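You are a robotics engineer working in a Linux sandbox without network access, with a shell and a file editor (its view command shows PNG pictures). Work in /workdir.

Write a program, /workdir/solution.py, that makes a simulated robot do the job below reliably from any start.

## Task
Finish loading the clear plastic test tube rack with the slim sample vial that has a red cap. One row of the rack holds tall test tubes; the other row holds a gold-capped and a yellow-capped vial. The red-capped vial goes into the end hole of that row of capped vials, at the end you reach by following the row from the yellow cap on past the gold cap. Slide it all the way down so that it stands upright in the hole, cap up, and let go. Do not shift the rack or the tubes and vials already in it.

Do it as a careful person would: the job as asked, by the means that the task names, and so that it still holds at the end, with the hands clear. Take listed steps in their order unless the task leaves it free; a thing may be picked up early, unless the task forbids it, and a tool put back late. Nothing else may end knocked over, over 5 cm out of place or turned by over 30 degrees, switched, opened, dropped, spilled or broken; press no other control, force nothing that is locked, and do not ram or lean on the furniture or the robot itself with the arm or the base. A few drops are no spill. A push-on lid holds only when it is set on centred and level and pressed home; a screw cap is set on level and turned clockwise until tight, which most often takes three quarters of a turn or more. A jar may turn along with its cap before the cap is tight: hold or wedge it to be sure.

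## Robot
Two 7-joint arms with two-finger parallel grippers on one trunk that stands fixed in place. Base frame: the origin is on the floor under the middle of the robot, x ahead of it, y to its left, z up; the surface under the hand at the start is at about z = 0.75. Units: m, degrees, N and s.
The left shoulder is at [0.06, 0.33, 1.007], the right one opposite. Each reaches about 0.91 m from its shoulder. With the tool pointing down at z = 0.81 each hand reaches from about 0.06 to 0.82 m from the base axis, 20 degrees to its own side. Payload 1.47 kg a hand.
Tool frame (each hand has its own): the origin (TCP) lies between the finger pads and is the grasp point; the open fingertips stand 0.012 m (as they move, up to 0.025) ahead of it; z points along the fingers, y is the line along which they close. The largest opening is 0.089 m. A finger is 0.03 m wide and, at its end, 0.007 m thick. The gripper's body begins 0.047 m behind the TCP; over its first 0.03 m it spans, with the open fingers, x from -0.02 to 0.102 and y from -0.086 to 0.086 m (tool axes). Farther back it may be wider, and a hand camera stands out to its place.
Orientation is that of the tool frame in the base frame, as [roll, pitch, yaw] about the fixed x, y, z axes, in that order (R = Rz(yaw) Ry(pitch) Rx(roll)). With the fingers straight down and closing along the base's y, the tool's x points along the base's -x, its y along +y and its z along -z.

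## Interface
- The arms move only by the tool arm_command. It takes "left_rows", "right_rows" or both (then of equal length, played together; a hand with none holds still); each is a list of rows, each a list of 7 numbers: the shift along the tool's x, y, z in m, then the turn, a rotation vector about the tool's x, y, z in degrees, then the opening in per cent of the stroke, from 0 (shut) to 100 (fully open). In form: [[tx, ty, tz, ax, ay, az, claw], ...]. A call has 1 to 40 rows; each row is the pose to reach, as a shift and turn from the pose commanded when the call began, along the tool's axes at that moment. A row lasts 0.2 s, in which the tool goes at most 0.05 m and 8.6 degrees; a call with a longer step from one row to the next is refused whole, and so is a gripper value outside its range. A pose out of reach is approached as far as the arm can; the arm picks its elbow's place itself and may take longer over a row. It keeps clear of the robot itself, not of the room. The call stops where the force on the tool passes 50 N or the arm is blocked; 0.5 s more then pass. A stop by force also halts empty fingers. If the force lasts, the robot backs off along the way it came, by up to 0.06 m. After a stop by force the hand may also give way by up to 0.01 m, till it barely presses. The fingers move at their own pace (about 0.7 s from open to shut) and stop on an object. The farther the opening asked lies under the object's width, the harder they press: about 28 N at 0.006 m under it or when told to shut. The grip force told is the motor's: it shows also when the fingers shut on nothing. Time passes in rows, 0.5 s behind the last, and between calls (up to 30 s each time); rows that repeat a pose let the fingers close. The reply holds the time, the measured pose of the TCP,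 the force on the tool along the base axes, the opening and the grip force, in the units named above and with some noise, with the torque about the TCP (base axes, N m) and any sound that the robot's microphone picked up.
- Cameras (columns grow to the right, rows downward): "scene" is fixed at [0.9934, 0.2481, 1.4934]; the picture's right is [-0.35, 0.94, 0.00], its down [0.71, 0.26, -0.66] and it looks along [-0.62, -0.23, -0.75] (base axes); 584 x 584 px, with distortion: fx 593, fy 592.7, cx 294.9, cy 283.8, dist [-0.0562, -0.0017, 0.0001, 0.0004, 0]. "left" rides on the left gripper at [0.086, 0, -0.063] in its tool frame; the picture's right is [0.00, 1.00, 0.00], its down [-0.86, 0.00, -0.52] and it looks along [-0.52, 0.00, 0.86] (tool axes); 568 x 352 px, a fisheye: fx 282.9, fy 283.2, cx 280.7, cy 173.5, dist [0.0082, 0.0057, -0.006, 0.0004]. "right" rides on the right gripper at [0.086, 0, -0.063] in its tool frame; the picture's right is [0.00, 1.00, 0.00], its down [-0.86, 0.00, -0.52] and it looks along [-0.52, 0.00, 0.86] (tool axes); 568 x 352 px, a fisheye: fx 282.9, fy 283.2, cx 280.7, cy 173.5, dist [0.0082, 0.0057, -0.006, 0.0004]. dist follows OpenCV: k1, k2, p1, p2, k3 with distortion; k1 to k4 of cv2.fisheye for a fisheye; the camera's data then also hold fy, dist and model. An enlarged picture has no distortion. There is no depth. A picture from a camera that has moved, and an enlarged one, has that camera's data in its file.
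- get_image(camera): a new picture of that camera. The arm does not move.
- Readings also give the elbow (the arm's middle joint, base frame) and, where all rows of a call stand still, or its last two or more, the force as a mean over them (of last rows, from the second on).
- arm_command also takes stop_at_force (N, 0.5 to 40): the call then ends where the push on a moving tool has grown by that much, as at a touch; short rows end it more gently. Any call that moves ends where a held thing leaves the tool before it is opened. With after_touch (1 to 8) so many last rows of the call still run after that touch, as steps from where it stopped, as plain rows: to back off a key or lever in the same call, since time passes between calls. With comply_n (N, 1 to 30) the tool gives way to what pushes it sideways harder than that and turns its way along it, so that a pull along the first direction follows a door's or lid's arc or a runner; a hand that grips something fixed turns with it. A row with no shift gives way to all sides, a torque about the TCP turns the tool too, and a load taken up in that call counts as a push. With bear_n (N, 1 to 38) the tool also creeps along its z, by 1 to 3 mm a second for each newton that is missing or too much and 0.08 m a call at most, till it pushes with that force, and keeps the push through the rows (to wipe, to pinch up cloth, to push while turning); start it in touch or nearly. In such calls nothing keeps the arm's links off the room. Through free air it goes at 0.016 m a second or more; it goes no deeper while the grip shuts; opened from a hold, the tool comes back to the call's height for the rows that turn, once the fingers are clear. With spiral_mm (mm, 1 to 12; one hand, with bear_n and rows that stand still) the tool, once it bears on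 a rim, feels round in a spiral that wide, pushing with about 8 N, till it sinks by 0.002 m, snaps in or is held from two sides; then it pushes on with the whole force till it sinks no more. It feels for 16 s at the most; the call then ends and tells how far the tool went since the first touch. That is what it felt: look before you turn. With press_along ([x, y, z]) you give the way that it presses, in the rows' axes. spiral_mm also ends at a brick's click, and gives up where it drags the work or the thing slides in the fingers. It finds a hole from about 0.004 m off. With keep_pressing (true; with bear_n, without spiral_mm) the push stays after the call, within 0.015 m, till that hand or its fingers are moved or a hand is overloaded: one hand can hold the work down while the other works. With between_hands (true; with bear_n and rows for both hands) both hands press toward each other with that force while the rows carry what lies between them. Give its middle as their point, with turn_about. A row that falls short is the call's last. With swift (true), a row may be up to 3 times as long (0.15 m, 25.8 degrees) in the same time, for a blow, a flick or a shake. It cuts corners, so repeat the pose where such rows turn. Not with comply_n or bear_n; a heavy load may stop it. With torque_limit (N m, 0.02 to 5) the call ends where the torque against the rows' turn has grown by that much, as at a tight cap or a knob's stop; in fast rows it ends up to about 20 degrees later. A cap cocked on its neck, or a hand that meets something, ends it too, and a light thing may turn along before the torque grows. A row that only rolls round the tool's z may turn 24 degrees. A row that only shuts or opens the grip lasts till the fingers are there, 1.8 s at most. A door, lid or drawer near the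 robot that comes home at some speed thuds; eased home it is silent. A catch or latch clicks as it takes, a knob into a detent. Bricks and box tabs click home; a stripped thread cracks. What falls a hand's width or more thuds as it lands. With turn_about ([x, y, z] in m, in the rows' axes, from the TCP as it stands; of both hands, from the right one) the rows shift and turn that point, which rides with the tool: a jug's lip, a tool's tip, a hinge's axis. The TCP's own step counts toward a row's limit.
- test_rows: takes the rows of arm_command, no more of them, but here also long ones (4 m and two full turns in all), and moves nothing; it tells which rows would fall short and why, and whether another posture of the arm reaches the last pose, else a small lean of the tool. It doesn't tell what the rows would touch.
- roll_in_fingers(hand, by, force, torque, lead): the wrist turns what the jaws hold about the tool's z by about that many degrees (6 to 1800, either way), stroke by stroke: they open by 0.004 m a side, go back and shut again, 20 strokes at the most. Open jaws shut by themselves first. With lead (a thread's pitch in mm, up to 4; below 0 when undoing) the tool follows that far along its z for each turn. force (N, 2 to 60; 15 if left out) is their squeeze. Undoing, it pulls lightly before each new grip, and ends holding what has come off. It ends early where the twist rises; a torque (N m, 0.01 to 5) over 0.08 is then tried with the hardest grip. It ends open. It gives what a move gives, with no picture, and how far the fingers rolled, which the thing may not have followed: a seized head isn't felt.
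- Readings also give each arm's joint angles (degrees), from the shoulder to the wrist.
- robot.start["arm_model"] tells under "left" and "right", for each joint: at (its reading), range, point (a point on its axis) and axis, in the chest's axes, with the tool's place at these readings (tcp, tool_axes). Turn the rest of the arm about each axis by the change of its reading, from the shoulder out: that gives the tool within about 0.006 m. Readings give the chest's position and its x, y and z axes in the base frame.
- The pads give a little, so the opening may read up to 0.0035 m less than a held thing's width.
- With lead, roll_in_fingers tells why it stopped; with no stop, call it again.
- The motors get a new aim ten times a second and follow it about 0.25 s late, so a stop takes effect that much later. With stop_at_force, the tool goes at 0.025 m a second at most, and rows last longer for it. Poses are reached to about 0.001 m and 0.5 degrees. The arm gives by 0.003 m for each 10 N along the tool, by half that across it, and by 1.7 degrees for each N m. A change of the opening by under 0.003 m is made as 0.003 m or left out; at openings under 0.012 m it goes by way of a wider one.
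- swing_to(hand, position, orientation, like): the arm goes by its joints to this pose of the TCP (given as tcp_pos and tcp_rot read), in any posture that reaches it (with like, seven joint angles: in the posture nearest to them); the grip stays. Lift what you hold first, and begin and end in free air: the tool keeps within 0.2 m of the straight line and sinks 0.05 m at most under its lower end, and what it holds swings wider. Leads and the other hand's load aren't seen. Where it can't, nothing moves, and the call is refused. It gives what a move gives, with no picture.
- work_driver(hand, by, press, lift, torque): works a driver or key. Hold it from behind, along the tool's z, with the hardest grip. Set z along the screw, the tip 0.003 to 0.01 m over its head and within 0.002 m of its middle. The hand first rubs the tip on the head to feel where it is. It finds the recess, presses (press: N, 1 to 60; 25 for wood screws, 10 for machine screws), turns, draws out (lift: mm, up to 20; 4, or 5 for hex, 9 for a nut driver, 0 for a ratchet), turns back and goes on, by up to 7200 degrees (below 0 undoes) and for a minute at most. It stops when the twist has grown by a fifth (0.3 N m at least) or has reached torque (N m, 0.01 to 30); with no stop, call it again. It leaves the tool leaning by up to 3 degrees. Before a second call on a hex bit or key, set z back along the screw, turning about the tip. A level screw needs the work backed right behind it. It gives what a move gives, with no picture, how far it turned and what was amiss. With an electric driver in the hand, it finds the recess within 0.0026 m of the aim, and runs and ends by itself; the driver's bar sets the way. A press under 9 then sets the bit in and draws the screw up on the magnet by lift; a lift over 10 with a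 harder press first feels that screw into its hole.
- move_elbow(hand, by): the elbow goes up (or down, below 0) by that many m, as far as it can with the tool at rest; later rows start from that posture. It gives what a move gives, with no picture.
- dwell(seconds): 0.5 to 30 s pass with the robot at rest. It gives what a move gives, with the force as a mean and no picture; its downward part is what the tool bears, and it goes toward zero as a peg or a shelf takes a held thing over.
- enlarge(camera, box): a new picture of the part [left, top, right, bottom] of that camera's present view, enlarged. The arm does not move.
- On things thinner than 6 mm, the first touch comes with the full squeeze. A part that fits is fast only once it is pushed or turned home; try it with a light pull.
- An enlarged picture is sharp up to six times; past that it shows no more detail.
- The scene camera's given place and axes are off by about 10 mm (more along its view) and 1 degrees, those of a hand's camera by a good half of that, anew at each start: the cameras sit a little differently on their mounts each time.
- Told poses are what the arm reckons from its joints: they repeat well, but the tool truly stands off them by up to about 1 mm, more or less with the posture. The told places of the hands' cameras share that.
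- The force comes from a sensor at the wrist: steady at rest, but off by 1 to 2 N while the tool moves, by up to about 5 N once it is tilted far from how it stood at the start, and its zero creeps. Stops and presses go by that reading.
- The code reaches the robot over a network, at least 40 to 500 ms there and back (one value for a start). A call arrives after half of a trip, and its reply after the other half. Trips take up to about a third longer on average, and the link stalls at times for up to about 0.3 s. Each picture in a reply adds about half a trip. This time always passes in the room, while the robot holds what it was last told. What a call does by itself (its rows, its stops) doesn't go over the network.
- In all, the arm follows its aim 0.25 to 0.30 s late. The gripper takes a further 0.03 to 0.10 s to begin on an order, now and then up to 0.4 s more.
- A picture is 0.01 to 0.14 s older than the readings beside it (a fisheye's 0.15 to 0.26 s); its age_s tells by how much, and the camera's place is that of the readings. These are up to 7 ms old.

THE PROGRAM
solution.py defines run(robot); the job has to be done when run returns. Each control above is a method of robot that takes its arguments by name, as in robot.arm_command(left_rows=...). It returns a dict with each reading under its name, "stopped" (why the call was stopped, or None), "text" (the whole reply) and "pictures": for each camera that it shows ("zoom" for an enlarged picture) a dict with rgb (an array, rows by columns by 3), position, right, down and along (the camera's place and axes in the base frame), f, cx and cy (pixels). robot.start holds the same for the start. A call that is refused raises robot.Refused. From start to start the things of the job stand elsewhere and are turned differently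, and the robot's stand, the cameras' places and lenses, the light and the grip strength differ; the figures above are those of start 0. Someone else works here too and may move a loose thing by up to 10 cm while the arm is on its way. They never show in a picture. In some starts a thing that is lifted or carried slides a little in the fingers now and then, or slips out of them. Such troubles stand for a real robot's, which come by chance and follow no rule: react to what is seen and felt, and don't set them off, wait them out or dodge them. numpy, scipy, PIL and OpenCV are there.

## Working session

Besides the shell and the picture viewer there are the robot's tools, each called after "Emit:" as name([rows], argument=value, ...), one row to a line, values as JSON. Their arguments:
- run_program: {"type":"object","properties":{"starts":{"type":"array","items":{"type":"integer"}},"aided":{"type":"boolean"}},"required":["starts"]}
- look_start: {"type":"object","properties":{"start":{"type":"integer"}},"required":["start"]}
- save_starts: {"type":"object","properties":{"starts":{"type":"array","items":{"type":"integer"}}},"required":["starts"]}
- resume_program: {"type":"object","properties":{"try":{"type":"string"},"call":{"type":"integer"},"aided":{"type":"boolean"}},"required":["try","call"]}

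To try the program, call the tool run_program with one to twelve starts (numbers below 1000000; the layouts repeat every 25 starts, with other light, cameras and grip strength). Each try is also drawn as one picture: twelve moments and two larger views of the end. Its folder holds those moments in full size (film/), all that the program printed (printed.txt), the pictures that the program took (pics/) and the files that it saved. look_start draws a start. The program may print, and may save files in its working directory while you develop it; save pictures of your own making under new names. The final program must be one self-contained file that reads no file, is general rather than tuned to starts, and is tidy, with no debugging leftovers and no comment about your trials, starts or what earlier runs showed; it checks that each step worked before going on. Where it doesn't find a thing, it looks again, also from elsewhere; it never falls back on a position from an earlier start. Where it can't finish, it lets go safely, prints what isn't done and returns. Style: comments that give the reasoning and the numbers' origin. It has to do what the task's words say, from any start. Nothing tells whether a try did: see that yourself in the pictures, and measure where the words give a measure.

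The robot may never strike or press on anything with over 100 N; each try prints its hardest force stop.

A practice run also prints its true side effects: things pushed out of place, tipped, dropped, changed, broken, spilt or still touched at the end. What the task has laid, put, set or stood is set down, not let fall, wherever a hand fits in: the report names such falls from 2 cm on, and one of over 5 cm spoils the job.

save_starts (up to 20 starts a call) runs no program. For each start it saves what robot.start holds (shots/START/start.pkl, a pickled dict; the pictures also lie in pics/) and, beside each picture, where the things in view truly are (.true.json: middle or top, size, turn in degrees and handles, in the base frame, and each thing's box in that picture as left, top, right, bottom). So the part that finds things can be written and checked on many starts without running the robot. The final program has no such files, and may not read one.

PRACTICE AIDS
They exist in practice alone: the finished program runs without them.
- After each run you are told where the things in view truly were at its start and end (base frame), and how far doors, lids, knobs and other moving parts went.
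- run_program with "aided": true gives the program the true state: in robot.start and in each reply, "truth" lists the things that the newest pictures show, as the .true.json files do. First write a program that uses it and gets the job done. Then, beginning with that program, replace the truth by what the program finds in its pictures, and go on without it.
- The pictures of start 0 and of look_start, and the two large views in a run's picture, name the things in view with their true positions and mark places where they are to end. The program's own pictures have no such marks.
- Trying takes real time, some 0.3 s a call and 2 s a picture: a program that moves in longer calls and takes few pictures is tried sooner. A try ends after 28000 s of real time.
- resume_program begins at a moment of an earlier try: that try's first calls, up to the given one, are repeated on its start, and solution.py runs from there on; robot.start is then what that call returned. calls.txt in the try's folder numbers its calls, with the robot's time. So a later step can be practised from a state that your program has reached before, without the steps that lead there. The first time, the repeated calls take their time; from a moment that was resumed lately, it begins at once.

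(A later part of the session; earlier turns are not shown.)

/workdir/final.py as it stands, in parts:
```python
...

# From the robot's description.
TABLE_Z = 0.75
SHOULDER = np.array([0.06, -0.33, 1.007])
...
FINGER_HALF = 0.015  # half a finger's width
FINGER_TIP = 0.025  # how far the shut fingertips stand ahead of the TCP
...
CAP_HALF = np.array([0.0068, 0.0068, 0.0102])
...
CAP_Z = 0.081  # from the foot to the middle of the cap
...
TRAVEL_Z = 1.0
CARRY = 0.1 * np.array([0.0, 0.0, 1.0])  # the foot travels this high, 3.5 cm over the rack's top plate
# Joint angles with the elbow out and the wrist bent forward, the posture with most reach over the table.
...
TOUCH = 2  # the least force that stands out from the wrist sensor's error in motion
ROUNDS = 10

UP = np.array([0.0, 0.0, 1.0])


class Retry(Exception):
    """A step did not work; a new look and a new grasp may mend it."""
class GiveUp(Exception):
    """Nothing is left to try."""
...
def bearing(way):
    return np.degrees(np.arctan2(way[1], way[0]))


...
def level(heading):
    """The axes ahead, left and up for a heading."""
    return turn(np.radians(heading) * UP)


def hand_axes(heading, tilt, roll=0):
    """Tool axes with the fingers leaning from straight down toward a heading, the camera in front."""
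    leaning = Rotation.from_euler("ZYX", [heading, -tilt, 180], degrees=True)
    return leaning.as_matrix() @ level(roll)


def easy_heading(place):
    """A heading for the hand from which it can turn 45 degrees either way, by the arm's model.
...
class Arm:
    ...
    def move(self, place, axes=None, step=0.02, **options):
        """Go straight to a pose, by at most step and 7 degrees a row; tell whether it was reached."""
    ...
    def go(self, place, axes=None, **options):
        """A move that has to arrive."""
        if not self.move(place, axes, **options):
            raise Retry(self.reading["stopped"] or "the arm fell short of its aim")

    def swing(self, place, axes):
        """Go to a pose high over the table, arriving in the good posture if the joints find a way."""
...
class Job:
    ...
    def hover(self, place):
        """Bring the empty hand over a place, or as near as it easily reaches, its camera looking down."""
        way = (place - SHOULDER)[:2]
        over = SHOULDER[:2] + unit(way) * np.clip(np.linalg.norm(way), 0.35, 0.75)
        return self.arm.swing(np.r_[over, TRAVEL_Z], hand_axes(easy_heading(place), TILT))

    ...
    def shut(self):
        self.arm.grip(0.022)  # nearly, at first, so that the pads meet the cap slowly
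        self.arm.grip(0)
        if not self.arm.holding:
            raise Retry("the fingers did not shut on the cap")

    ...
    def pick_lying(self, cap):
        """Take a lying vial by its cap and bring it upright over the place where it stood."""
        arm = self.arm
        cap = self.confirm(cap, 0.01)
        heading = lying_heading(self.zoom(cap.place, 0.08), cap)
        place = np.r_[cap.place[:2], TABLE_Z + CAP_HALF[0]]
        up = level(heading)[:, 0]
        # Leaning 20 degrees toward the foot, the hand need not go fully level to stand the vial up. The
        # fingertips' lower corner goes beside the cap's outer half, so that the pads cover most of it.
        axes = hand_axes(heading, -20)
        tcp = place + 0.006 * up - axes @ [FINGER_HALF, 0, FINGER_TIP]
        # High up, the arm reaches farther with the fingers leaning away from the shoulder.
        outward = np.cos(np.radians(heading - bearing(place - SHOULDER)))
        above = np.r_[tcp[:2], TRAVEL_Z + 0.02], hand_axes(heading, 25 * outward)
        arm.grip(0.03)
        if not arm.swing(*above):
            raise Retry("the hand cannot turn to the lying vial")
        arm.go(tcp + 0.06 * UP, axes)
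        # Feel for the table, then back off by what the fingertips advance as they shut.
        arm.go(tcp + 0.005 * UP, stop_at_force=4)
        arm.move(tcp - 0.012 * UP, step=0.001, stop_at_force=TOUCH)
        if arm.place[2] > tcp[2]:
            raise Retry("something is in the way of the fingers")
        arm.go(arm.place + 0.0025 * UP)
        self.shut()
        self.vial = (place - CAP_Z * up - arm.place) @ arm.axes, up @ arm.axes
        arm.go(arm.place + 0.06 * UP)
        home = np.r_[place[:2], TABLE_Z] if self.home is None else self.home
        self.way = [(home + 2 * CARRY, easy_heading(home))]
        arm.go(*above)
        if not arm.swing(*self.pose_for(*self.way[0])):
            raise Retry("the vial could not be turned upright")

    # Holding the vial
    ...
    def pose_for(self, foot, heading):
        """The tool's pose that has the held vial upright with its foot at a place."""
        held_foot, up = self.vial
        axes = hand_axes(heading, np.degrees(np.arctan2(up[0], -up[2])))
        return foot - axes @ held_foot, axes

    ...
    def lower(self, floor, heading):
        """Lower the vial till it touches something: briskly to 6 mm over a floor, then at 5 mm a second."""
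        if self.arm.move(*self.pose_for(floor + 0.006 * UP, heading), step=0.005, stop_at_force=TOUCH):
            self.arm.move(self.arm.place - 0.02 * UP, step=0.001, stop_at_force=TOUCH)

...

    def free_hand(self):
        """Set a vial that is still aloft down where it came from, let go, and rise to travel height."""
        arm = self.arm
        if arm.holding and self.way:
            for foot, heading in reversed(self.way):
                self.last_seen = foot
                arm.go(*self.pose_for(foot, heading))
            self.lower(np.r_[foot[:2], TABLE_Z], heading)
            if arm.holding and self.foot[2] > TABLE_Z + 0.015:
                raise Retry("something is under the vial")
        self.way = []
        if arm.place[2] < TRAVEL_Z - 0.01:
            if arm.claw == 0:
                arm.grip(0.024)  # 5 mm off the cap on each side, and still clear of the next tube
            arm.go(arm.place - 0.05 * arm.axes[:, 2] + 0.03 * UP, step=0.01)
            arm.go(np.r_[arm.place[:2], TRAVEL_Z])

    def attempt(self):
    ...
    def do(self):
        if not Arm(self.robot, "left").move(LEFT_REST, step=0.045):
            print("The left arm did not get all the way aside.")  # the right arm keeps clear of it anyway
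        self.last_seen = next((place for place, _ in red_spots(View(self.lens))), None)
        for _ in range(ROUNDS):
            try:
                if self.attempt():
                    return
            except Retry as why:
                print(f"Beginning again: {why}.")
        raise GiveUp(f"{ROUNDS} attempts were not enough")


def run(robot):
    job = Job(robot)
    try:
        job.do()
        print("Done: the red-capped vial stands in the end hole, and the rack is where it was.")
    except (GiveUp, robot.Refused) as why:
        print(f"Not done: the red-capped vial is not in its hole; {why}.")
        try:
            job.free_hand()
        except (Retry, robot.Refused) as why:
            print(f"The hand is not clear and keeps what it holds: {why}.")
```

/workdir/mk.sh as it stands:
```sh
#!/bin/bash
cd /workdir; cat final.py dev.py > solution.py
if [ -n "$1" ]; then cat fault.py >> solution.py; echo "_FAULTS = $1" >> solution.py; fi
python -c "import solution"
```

View /workdir/pics/m1.png

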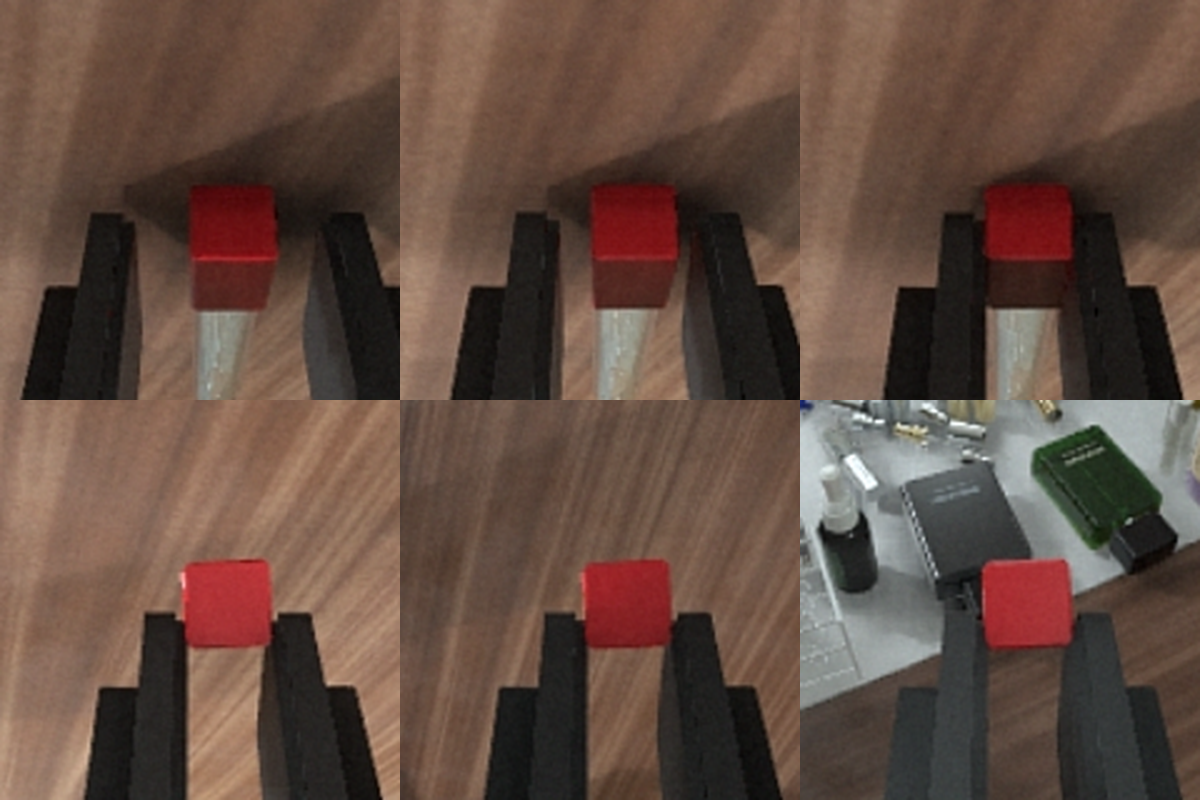

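```bash
cd /workdir && cp final.py final_v3.py && python - <<'E'
s=open('final.py').read()
def rep(a,b):
    global s
    assert s.count(a)==1,(s.count(a),a)
    s=s.replace(a,b)
rep('''# From the robot's description.
TABLE_Z''','''UP = np.array([0.0, 0.0, 1.0])

# From the robot's description.
TABLE_Z''')
rep('''ROUNDS = 10

UP = np.array([0.0, 0.0, 1.0])
''','''ROUNDS = 10
''')
rep("CARRY = 0.1 * np.array([0.0, 0.0, 1.0])  # the foot travels this high, 3.5 cm over the rack's top plate","CARRY = 0.1 * UP  # the foot travels this high, 3.5 cm over the rack's top plate")
rep("the fingers did not shut on the cap","the fingers did not shut on the vial")
rep("so that the pads meet the cap slowly","so that the pads meet the vial slowly")
rep('''        """Take a lying vial by its cap and bring it upright over the place where it stood."""''',
    '''        """Take a lying vial by its glass and bring it over the place where it stood, to be set down."""''')
rep('''        place = np.r_[cap.place[:2], TABLE_Z + CAP_HALF[0]]
        up = level(heading)[:, 0]
        # Leaning 20 degrees toward the foot, the hand need not go fully level to stand the vial up. The
        # fingertips' lower corner goes beside the cap's outer half, so that the pads cover most of it.
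        axes = hand_axes(heading, -20)
        tcp = place + 0.006 * up - axes @ [FINGER_HALF, 0, FINGER_TIP]
        # High up, the arm reaches farther with the fingers leaning away from the shoulder.
        outward = np.cos(np.radians(heading - bearing(place - SHOULDER)))
''','''        up = level(heading)[:, 0]
        foot = np.r_[cap.place[:2], TABLE_Z + CAP_HALF[0]] - CAP_Z * up
        # Leaning 20 degrees toward the foot, the hand need not go fully level to stand the vial up. The
        # pads then touch the 14 mm behind the fingertips' lower corner. That stretch is put at the vial's
        # middle, where its weight does not turn it in the fingers.
        axes = hand_axes(heading, -20)
        tcp = foot + 0.053 * up - axes @ [FINGER_HALF, 0, FINGER_TIP]
        # High up, the arm reaches farther with the fingers leaning away from the shoulder.
        outward = np.cos(np.radians(heading - bearing(tcp - SHOULDER)))
''')
rep('''        self.vial = (place - CAP_Z * up - arm.place) @ arm.axes, up @ arm.axes
        arm.go(arm.place + 0.06 * UP)
        home = np.r_[place[:2], TABLE_Z] if self.home is None else self.home
        self.way = [(home + 2 * CARRY, easy_heading(home))]
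        arm.go(*above)
        if not arm.swing(*self.pose_for(*self.way[0])):
            raise Retry("the vial could not be turned upright")
''','''        self.vial = (foot - arm.place) @ arm.axes, up @ arm.axes
        home = np.r_[tcp[:2], TABLE_Z] if self.home is None else self.home
        self.way = [(home + 2 * CARRY, easy_heading(home))]
        arm.go(arm.place + 0.06 * UP)
        arm.go(*above)
        # The wrist may have flipped on the way here. It finds its way back only with the fingers down.
        if not (self.hover(tcp) and self.hover(home)):
            raise Retry("the hand cannot turn back with the vial")
''')
rep('''    def free_hand(self):
        """Set a vial that is still aloft down where it came from, let go, and rise to travel height."""
        arm = self.arm
        if arm.holding and self.way:
            for foot, heading in reversed(self.way):
                self.last_seen = foot
                arm.go(*self.pose_for(foot, heading))
            self.lower(np.r_[foot[:2], TABLE_Z], heading)
            if arm.holding and self.foot[2] > TABLE_Z + 0.015:
                raise Retry("something is under the vial")
        self.way = []
''','''    def set_down(self):
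        """Take the vial back the way it came, and stand it on the table."""
        for foot, heading in reversed(self.way):
            self.last_seen = foot
            self.arm.go(*self.pose_for(foot, heading))
        self.lower(np.r_[foot[:2], TABLE_Z], heading)
        if self.arm.holding and self.foot[2] > TABLE_Z + 0.015:
            # The next attempt lifts it again and tries a little nearer to the robot.
            self.way = [(foot - [0.04, 0, 0], heading), (foot, heading)]
            raise Retry("something is under the vial")

    def free_hand(self):
        """Set down a vial that is still aloft, let go, and rise to travel height."""
        arm = self.arm
        if arm.holding and self.way:
            self.set_down()
        self.way = []
''')
rep('''        raise GiveUp(f"{ROUNDS} attempts were not enough")
''','''        raise GiveUp(f"{ROUNDS} attempts were not enough")

    def withdraw(self):
        """Let go safely. If the way back is barred, the vial goes straight down till it is borne."""
        try:
            self.free_hand()
        except Retry:
            if self.arm.holding:
                self.arm.move(np.r_[self.arm.place[:2], TABLE_Z], step=0.01, stop_at_force=TOUCH)
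            self.way = []
            self.free_hand()
''')
rep('''            job.free_hand()
        except (Retry, robot.Refused) as why:
            print(f"The hand is not clear and keeps what it holds: {why}.")''','''            job.withdraw()
        except (Retry, robot.Refused) as why:
            print(f"The hand is not clear: {why}.")''')
open('final.py','w').write(s)
E
grep -n "_FAULTS" runs/014_start207/solution.py | tail -1
./mk.sh '[("drop",0.2,0),("drop",0.2,90),("drop",0.3,180),("drop",0.3,270)]'; for s in 202 204 205 206 207; do head -1 runs/014_start$s/printed.txt; done
```

```text
1063:_FAULTS = [("drop",0.2,200),("drop",0.2,90),("drop",0.2,300),("drop",0.2,0),("drop",0.2,140)]
FAULT ('drop', 0.2, 300)
FAULT ('drop', 0.2, 300)
FAULT ('drop', 0.2, 0)
FAULT ('drop', 0.2, 200)
FAULT ('drop', 0.2, 200)
```

```bash
cd /workdir && ./mk.sh '[("drop",0.2,200),("drop",0.2,90),("drop",0.2,300),("drop",0.2,0),("drop",0.2,140)]'
```

```text
(no output)
```

Emit:
run_program(starts=[202,205,206,207,201], aided=true)

```text
start 202: the program ran to its end; ended at 161 s after 96 calls; force stops 0; side effects: none; picture: runs/016_start202/film.png
truly, at the start (base frame, m): red-capped sample vial middle [0.381, -0.04, 0.789], turned 136.0 degrees; front left rack hole top [0.724, 0.04, 0.757], turned 86.0 degrees; square sample cap middle [0.381, -0.04, 0.831], turned 136.0 degrees; toner cap middle [0.701, -0.264, 0.918], turned 178.0 degrees; test tube middle [0.702, 0.142, 0.832], turned 90.0 degrees; test tube middle [0.7, 0.117, 0.832], turned 90.0 degrees; test tube middle [0.703, 0.167, 0.832], turned 90.0 degrees; test tube middle [0.698, 0.092, 0.832], turned 90.0 degrees; test tube middle [0.696, 0.067, 0.832], turned 90.0 degrees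; toner bottle middle [0.701, -0.264, 0.835], turned 178.0 degrees; square sample cap middle [0.731, 0.14, 0.842], turned 86.0 degrees
truly, at the end (base frame, m): red-capped sample vial middle [0.725, 0.04, 0.796], turned -45.0 degrees; front left rack hole top [0.724, 0.04, 0.757], turned 86.0 degrees; square sample cap middle [0.725, 0.04, 0.838], turned -45.0 degrees; test tube middle [0.696, 0.067, 0.832], turned 90.0 degrees; dropper cap middle [0.746, -0.001, 0.806], turned 125.0 degrees; test tube middle [0.698, 0.092, 0.832], turned 90.0 degrees; dropper cap middle [0.766, 0.034, 0.804], turned 120.0 degrees; wide sample cap middle [0.727, 0.09, 0.82], turned 90.0 degrees; test tube middle [0.7, 0.117, 0.832], turned 90.0 degrees; square sample cap middle [0.731, 0.14, 0.842], turned 86.0 degrees; test tube middle [0.702, 0.142, 0.832], turned 90.0 degrees; test tube middle [0.703, 0.167, 0.832], turned 90.0 degrees; dropper bottle middle [0.746, -0.001, 0.785], turned 125.0 degrees; gold-capped sample vial middle [0.727, 0.09, 0.787], turned 90.0 degrees; dropper bottle middle [0.766, 0.034, 0.783], turned 120.0 degrees; test tube rack middle [0.714, 0.104, 0.786], turned 86.0 degrees
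FAULT ('drop', 0.2, 300)
Beginning again: the cap is no longer between the fingers.
Done: the red-capped vial stands in the end hole, and the rack is where it was.

start 205: the program ran to its end; ended at 81 s after 57 calls; force stops 0; side effects: none; picture: runs/016_start205/film.png
truly, at the start (base frame, m): red-capped sample vial middle [0.572, -0.046, 0.789], turned 45.0 degrees; front left rack hole top [0.774, -0.01, 0.757], turned 86.0 degrees; square sample cap middle [0.572, -0.046, 0.831], turned 45.0 degrees; toner cap middle [0.751, -0.314, 0.918], turned 178.0 degrees; toner bottle middle [0.751, -0.314, 0.835], turned 178.0 degrees; flacon cap middle [0.729, -0.229, 0.764], turned 93.0 degrees; flacon cap middle [0.733, -0.121, 0.764], turned 84.0 degrees; sample cap middle [0.783, -0.289, 0.815], turned 90.0 degrees
truly, at the end (base frame, m): red-capped sample vial middle [0.657, -0.024, 0.757], turned -177.0 degrees; front left rack hole top [0.774, -0.01, 0.757], turned 86.0 degrees; test tube middle [0.746, 0.017, 0.832], turned 90.0 degrees; test tube middle [0.748, 0.042, 0.832], turned 90.0 degrees; test tube middle [0.75, 0.067, 0.832], turned 90.0 degrees; wide sample cap middle [0.777, 0.04, 0.82], turned 90.0 degrees; dropper cap middle [0.797, -0.05, 0.806], turned 125.0 degrees; test tube middle [0.752, 0.092, 0.832], turned 90.0 degrees; square sample cap middle [0.698, -0.021, 0.757], turned -177.0 degrees; square sample cap middle [0.781, 0.09, 0.842], turned 86.0 degrees; dropper cap middle [0.816, -0.015, 0.804], turned 120.0 degrees; test tube middle [0.753, 0.117, 0.832], turned 90.0 degrees; test tube rack middle [0.763, 0.054, 0.786], turned 86.0 degrees; gold-capped sample vial middle [0.777, 0.04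, 0.787], turned 90.0 degrees; flacon cap middle [0.733, -0.121, 0.764], turned 84.0 degrees; dropper bottle middle [0.797, -0.05, 0.785], turned 125.0 degrees
FAULT ('drop', 0.2, 0)
Beginning again: the cap is no longer between the fingers.
Beginning again: the arm fell short of its aim.
Beginning again: the arm fell short of its aim.
Beginning again: the arm fell short of its aim.
Beginning again: the arm fell short of its aim.
Beginning again: the arm fell short of its aim.
Beginning again: the arm fell short of its aim.
Beginning again: the arm fell short of its aim.
Beginning again: the arm fell short of its aim.
Beginning again: the arm fell short of its aim.
Not done: the red-capped vial is not in its hole; 10 attempts were not enough.
The hand is not clear: the arm fell short of its aim.

start 206: the program ran to its end; ended at 140 s after 95 calls; force stops 0; side effects: none; picture: runs/016_start206/film.png
truly, at the start (base frame, m): red-capped sample vial middle [0.392, 0.038, 0.789], turned 149.0 degrees; front left rack hole top [0.724, 0.09, 0.757], turned 86.0 degrees; square sample cap middle [0.392, 0.038, 0.831], turned 149.0 degrees; toner cap middle [0.701, -0.214, 0.918], turned 178.0 degrees; test tube middle [0.702, 0.192, 0.832], turned 90.0 degrees; test tube middle [0.7, 0.167, 0.832], turned 90.0 degrees; test tube middle [0.703, 0.217, 0.832], turned 90.0 degrees; test tube middle [0.698, 0.142, 0.832], turned 90.0 degrees; test tube middle [0.696, 0.117, 0.832], turned 90.0 degrees; square sample cap middle [0.731, 0.19, 0.842], turned 86.0 degrees; wide sample cap middle [0.727, 0.14, 0.82], turned 90.0 degrees; test tube rack middle [0.713, 0.154, 0.786], turned 86.0 degrees; yellow-capped sample vial middle [0.731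, 0.19, 0.798], turned 86.0 degrees; toner bottle middle [0.701, -0.214, 0.835], turned 178.0 degrees; gold-capped sample vial middle [0.727, 0.14, 0.787], turned 90.0 degrees; flacon cap middle [0.679, -0.129, 0.764], turned 93.0 degrees
truly, at the end (base frame, m): red-capped sample vial middle [0.725, 0.09, 0.796], turned -135.0 degrees; front left rack hole top [0.724, 0.09, 0.757], turned 86.0 degrees; square sample cap middle [0.725, 0.09, 0.838], turned -135.0 degrees; test tube middle [0.696, 0.117, 0.832], turned 90.0 degrees; dropper cap middle [0.746, 0.05, 0.806], turned 125.0 degrees; test tube middle [0.698, 0.142, 0.832], turned 90.0 degrees; dropper cap middle [0.766, 0.085, 0.804], turned 120.0 degrees; wide sample cap middle [0.727, 0.14, 0.82], turned 90.0 degrees; test tube middle [0.7, 0.167, 0.832], turned 90.0 degrees; square sample cap middle [0.731, 0.19, 0.842], turned 86.0 degrees; test tube middle [0.702, 0.192, 0.832], turned 90.0 degrees; test tube middle [0.703, 0.217, 0.832], turned 90.0 degrees; dropper bottle middle [0.746, 0.05, 0.785], turned 125.0 degrees; gold-capped sample vial middle [0.727, 0.14, 0.787], turned 90.0 degrees; dropper bottle middle [0.766, 0.085, 0.783], turned 120.0 degrees; test tube rack middle [0.713, 0.154, 0.786], turned 86.0 degrees
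FAULT ('drop', 0.2, 200)
Beginning again: the cap is no longer between the fingers.
Done: the red-capped vial stands in the end hole, and the rack is where it was.

start 207: the program ran to its end; ended at 173 s after 101 calls; force stops 0; side effects: none; picture: runs/016_start207/film.png
truly, at the start (base frame, m): red-capped sample vial middle [0.529, -0.05, 0.789], turned 0.0 degrees; front left rack hole top [0.774, 0.04, 0.757], turned 86.0 degrees; square sample cap middle [0.529, -0.05, 0.831], turned 0.0 degrees; test tube middle [0.75, 0.117, 0.832], turned 90.0 degrees; test tube middle [0.748, 0.092, 0.832], turned 90.0 degrees; test tube middle [0.752, 0.142, 0.832], turned 90.0 degrees; test tube middle [0.746, 0.067, 0.832], turned 90.0 degrees; test tube middle [0.753, 0.167, 0.832], turned 90.0 degrees; square sample cap middle [0.781, 0.14, 0.842], turned 86.0 degrees; wide sample cap middle [0.777, 0.09, 0.82], turned 90.0 degrees; test tube rack middle [0.763, 0.104, 0.786], turned 86.0 degrees; yellow-capped sample vial middle [0.781, 0.14, 0.798], turned 86.0 degrees; gold-capped sample vial middle [0.777, 0.09, 0.787], turned 90.0 degrees; dropper cap middle [0.797, 0.0, 0.806], turned 125.0 degrees; white wiping cloth middle [0.625, 0.42, 0.754], its own corners [[0.688, 0.364, 0.754], [0.67, 0.492, 0.754], [0.561, 0.477, 0.754], [0.579, 0.348, 0.755]], 100% lying open; flacon cap middle [0.733, -0.071, 0.764], turned 84.0 degrees
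truly, at the end (base frame, m): red-capped sample vial middle [0.774, 0.04, 0.796], turned 45.0 degrees; front left rack hole top [0.774, 0.04, 0.757], turned 86.0 degrees; square sample cap middle [0.774, 0.04, 0.838], turned 45.0 degrees; test tube middle [0.746, 0.067, 0.832], turned 90.0 degrees; dropper cap middle [0.797, 0.0, 0.806], turned 125.0 degrees; test tube middle [0.748, 0.092, 0.832], turned 90.0 degrees; dropper cap middle [0.816, 0.035, 0.804], turned 120.0 degrees; wide sample cap middle [0.777, 0.09, 0.82], turned 90.0 degrees; test tube middle [0.75, 0.117, 0.832], turned 90.0 degrees; square sample cap middle [0.781, 0.14, 0.842], turned 86.0 degrees; test tube middle [0.752, 0.142, 0.832], turned 90.0 degrees; test tube middle [0.753, 0.167, 0.832], turned 90.0 degrees; dropper bottle middle [0.797, 0.0, 0.785], turned 125.0 degrees; gold-capped sample vial middle [0.777, 0.09, 0.787], turned 90.0 degrees; dropper bottle middle [0.816, 0.035, 0.783], turned 120.0 degrees; test tube rack middle [0.763, 0.104, 0.786], turned 86.0 degrees
FAULT ('drop', 0.2, 200)
Beginning again: the cap is no longer between the fingers.
Done: the red-capped vial stands in the end hole, and the rack is where it was.

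start 201: the program ran to its end; ended at 150 s after 97 calls; force stops 0; side effects: none; picture: runs/016_start201/film.png
truly, at the start (base frame, m): red-capped sample vial middle [0.372, -0.048, 0.789], turned -155.0 degrees; front left rack hole top [0.724, 0.04, 0.757], turned 86.0 degrees; square sample cap middle [0.372, -0.048, 0.831], turned -155.0 degrees; toner cap middle [0.701, -0.264, 0.918], turned 178.0 degrees; toner bottle middle [0.701, -0.264, 0.835], turned 178.0 degrees; flacon cap middle [0.679, -0.179, 0.764], turned 93.0 degrees; flacon cap middle [0.683, -0.071, 0.764], turned 84.0 degrees; test tube middle [0.702, 0.142, 0.832], turned 90.0 degrees; test tube middle [0.703, 0.167, 0.832], turned 90.0 degrees; test tube middle [0.7, 0.117, 0.832], turned 90.0 degrees; test tube middle [0.698, 0.092, 0.832], turned 90.0 degrees; sample cap middle [0.733, -0.239, 0.815], turned 90.0 degrees; test tube middle [0.696, 0.067, 0.832], turned 90.0 degrees; square sample cap middle [0.731, 0.14, 0.842], turned 86.0 degrees; sample cap middle [0.742, -0.261, 0.814], turned 90.0 degrees; dropper cap middle [0.747, 0.0, 0.806], turned 125.0 degrees
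truly, at the end (base frame, m): red-capped sample vial middle [0.723, 0.041, 0.796], turned -45.0 degrees; front left rack hole top [0.724, 0.04, 0.757], turned 86.0 degrees; square sample cap middle [0.723, 0.041, 0.838], turned -45.0 degrees; test tube middle [0.696, 0.067, 0.832], turned 90.0 degrees; dropper cap middle [0.747, 0.0, 0.806], turned 125.0 degrees; test tube middle [0.698, 0.092, 0.832], turned 90.0 degrees; dropper cap middle [0.766, 0.035, 0.804], turned 120.0 degrees; wide sample cap middle [0.727, 0.09, 0.82], turned 90.0 degrees; test tube middle [0.7, 0.117, 0.832], turned 90.0 degrees; square sample cap middle [0.731, 0.14, 0.842], turned 86.0 degrees; test tube middle [0.702, 0.142, 0.832], turned 90.0 degrees; test tube middle [0.703, 0.167, 0.832], turned 90.0 degrees; dropper bottle middle [0.747, 0.0, 0.785], turned 125.0 degrees; gold-capped sample vial middle [0.727, 0.09, 0.787], turned 90.0 degrees; dropper bottle middle [0.766, 0.035, 0.783], turned 120.0 degrees; test tube rack middle [0.713, 0.104, 0.786], turned 86.0 degrees
FAULT ('drop', 0.2, 0)
Beginning again: the cap is no longer between the fingers.
Done: the red-capped vial stands in the end hole, and the rack is where it was.
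```

```bash
cd /workdir && grep -v "^cap_marks\|^slide_of" runs/016_start205/notes.txt | sed -n 22,52p | cut -c1-190; for s in 202 206 207 201; do grep "^lower\|REFUSED" runs/016_start$s/notes.txt; done
```

```text
  #27 arm_c 45.000 [0.5993, -0.0502, 0.9459] [ 37  34   0  75 -25  80  84] [0.2, -0.2, -0.6] 0.035  
  #28 arm_c 46.400 [0.5992, -0.0501, 0.9459] [ 37  34   0  75 -25  80  84] [0.2, -0.1, -0.6] 0.000  
  #29 arm_c 48.200 [0.6904, -0.086, 0.953] [ 30  27  -3  92 -38  45  75] [-0.1, -1.4, -0.7] 0.000  
  #30 arm_c 51.100 [0.6922, -0.0929, 0.9526] [-20  29  43 103  -5  24 -28] [-0.5, -2.0, -0.4] 0.000  
  #32 arm_c 53.100 [0.6919, -0.0929, 0.9524] [-20  29  43 104  -5  23 -28] [-0.2, -2.4, -0.1] 0.024  
  #33 arm_c 55.500 [0.6718, -0.1129, 1.0228] [-29  20  50 104   3  32 -32] [-0.5, -2.0, -0.5] 0.024  
  #34 arm_c 56.700 [0.6721, -0.113, 1.0002] [-28  21  49 106   2  28 -32] [-0.6, -1.8, -0.3] 0.024  
  #35 arm_c 58.100 [0.6719, -0.1129, 1.0] [-28  21  49 106   2  28 -32] [-0.3, -2.0, -0.2] 0.050  
  #36 swing 60.800 [0.6963, -0.0877, 1.0003] [ 10  22  18  95 -40  40  59] [0.1, -1.9, -1.0] 0.050  
fit_cap 38 None
  #40 swing 63.400 [0.7062, -0.039, 0.9997] [ 10  27  21  89 -38  38  48] [0.2, -2.2, -0.9] 0.050  
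fit_cap 42 [698.02 -21.64 755.79] 3.604 True
fit_cap 43 [698.15 -21.48 755.49] 3.555 True
lying_heading 44 3.555
  #45 arm_c 66.400 [0.7059, -0.0383, 0.9998] [ 10  27  21  89 -38  38  48] [0.1, -2.1, -1.0] 0.030  
  #46 swing 67.800 [0.6647, -0.0233, 1.0194] [ 10  27  26  82 -27  55  40] [-0.1, -1.6, -0.9] 0.030  
  #47 arm_c 70.100 [0.6637, -0.0241, 0.8931] [ 22  67  18  24 -13  97  26] [-0.1, 0.2, -0.1] 0.030  
  #48 arm_c 71.100 [0.6627, -0.0239, 0.8969] [ 22  67  18  23 -13  98  26] [-0.1, 0.7, 0.3] 0.030  
  #49 arm_c 72.500 [0.662, -0.0251, 0.9018] [ 22  67  18  23 -12  98  26] [-0.4, 0.6, 0.2] 0.030  
  #50 arm_c 73.700 [0.662, -0.0261, 0.911] [ 22  64  14  26 -10  97  25] [0.0, 0.6, 0.2] 0.030  
  #51 arm_c 74.700 [0.661, -0.0267, 0.9155] [23 65 14 24 -9 98 25] [-0.4, 0.7, 0.0] 0.030  
  #52 arm_c 75.700 [0.6603, -0.0275, 0.9194] [22 64 14 25 -9 98 25] [-0.2, 0.4, 0.3] 0.030  
  #53 arm_c 76.900 [0.6592, -0.0277, 0.9291] [ 23  64  13  24  -8 100  25] [-0.3, 0.5, 0.3] 0.030  
  #54 arm_c 78.000 [0.6592, -0.0291, 0.9327] [ 23  64  13  24  -8 100  25] [0.1, 0.5, 0.2] 0.030  
  #55 arm_c 79.000 [0.658, -0.0295, 0.9342] [23 62 12 26 -7 99 25] [-0.2, 0.6, 0.1] 0.030  
  #56 arm_c 80.000 [0.6568, -0.029, 0.9377] [23 61 11 27 -6 99 25] [0.1, 0.5, -0.1] 0.030  
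  #57 arm_c 81.000 [0.657, -0.0304, 0.9413] [ 23  62  10  25  -6 100  24] [0.1, 0.5, 0.1] 0.030  
lower 60 [ 0.23  0.02 -0.34]
lower 90 [ 0.52  0.15 -0.54]
lower 59 [ 0.5  -0.16  0.21]
lower 89 [0.8  0.14 1.89]
  REFUSED swing_to it found no way there; nothing moved
  REFUSED swing_to it found no way there; nothing moved
lower 63 [-0.52  0.18 -0.6 ]
lower 93 [ 0.36 -0.67 -0.6 ]
  REFUSED swing_to it found no way there; nothing moved
  REFUSED swing_to it found no way there; nothing moved
lower 59 [ 0.07 -0.35 -0.  ]
lower 89 [ 0.34 -0.14 -0.48]
```

```bash
cd /workdir && python - <<'E'
s=open('final.py').read()
def rep(a,b):
    global s
    assert s.count(a)==1,(s.count(a),a)
    s=s.replace(a,b)
rep('''            arm.go(arm.place - 0.05 * arm.axes[:, 2] + 0.03 * UP, step=0.01)
            arm.go(np.r_[arm.place[:2], TRAVEL_Z])
''','''            # Back out along the fingers, then up. At the edge of the arm's reach only a swing gets there.
            arm.move(arm.place - 0.05 * arm.axes[:, 2] + 0.03 * UP, step=0.01)
            if not (arm.move(np.r_[arm.place[:2], TRAVEL_Z]) or self.hover(arm.place)):
                raise Retry("the hand cannot rise")
''')
open('final.py','w').write(s)
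E
./mk.sh
```

```text
(no output)
```

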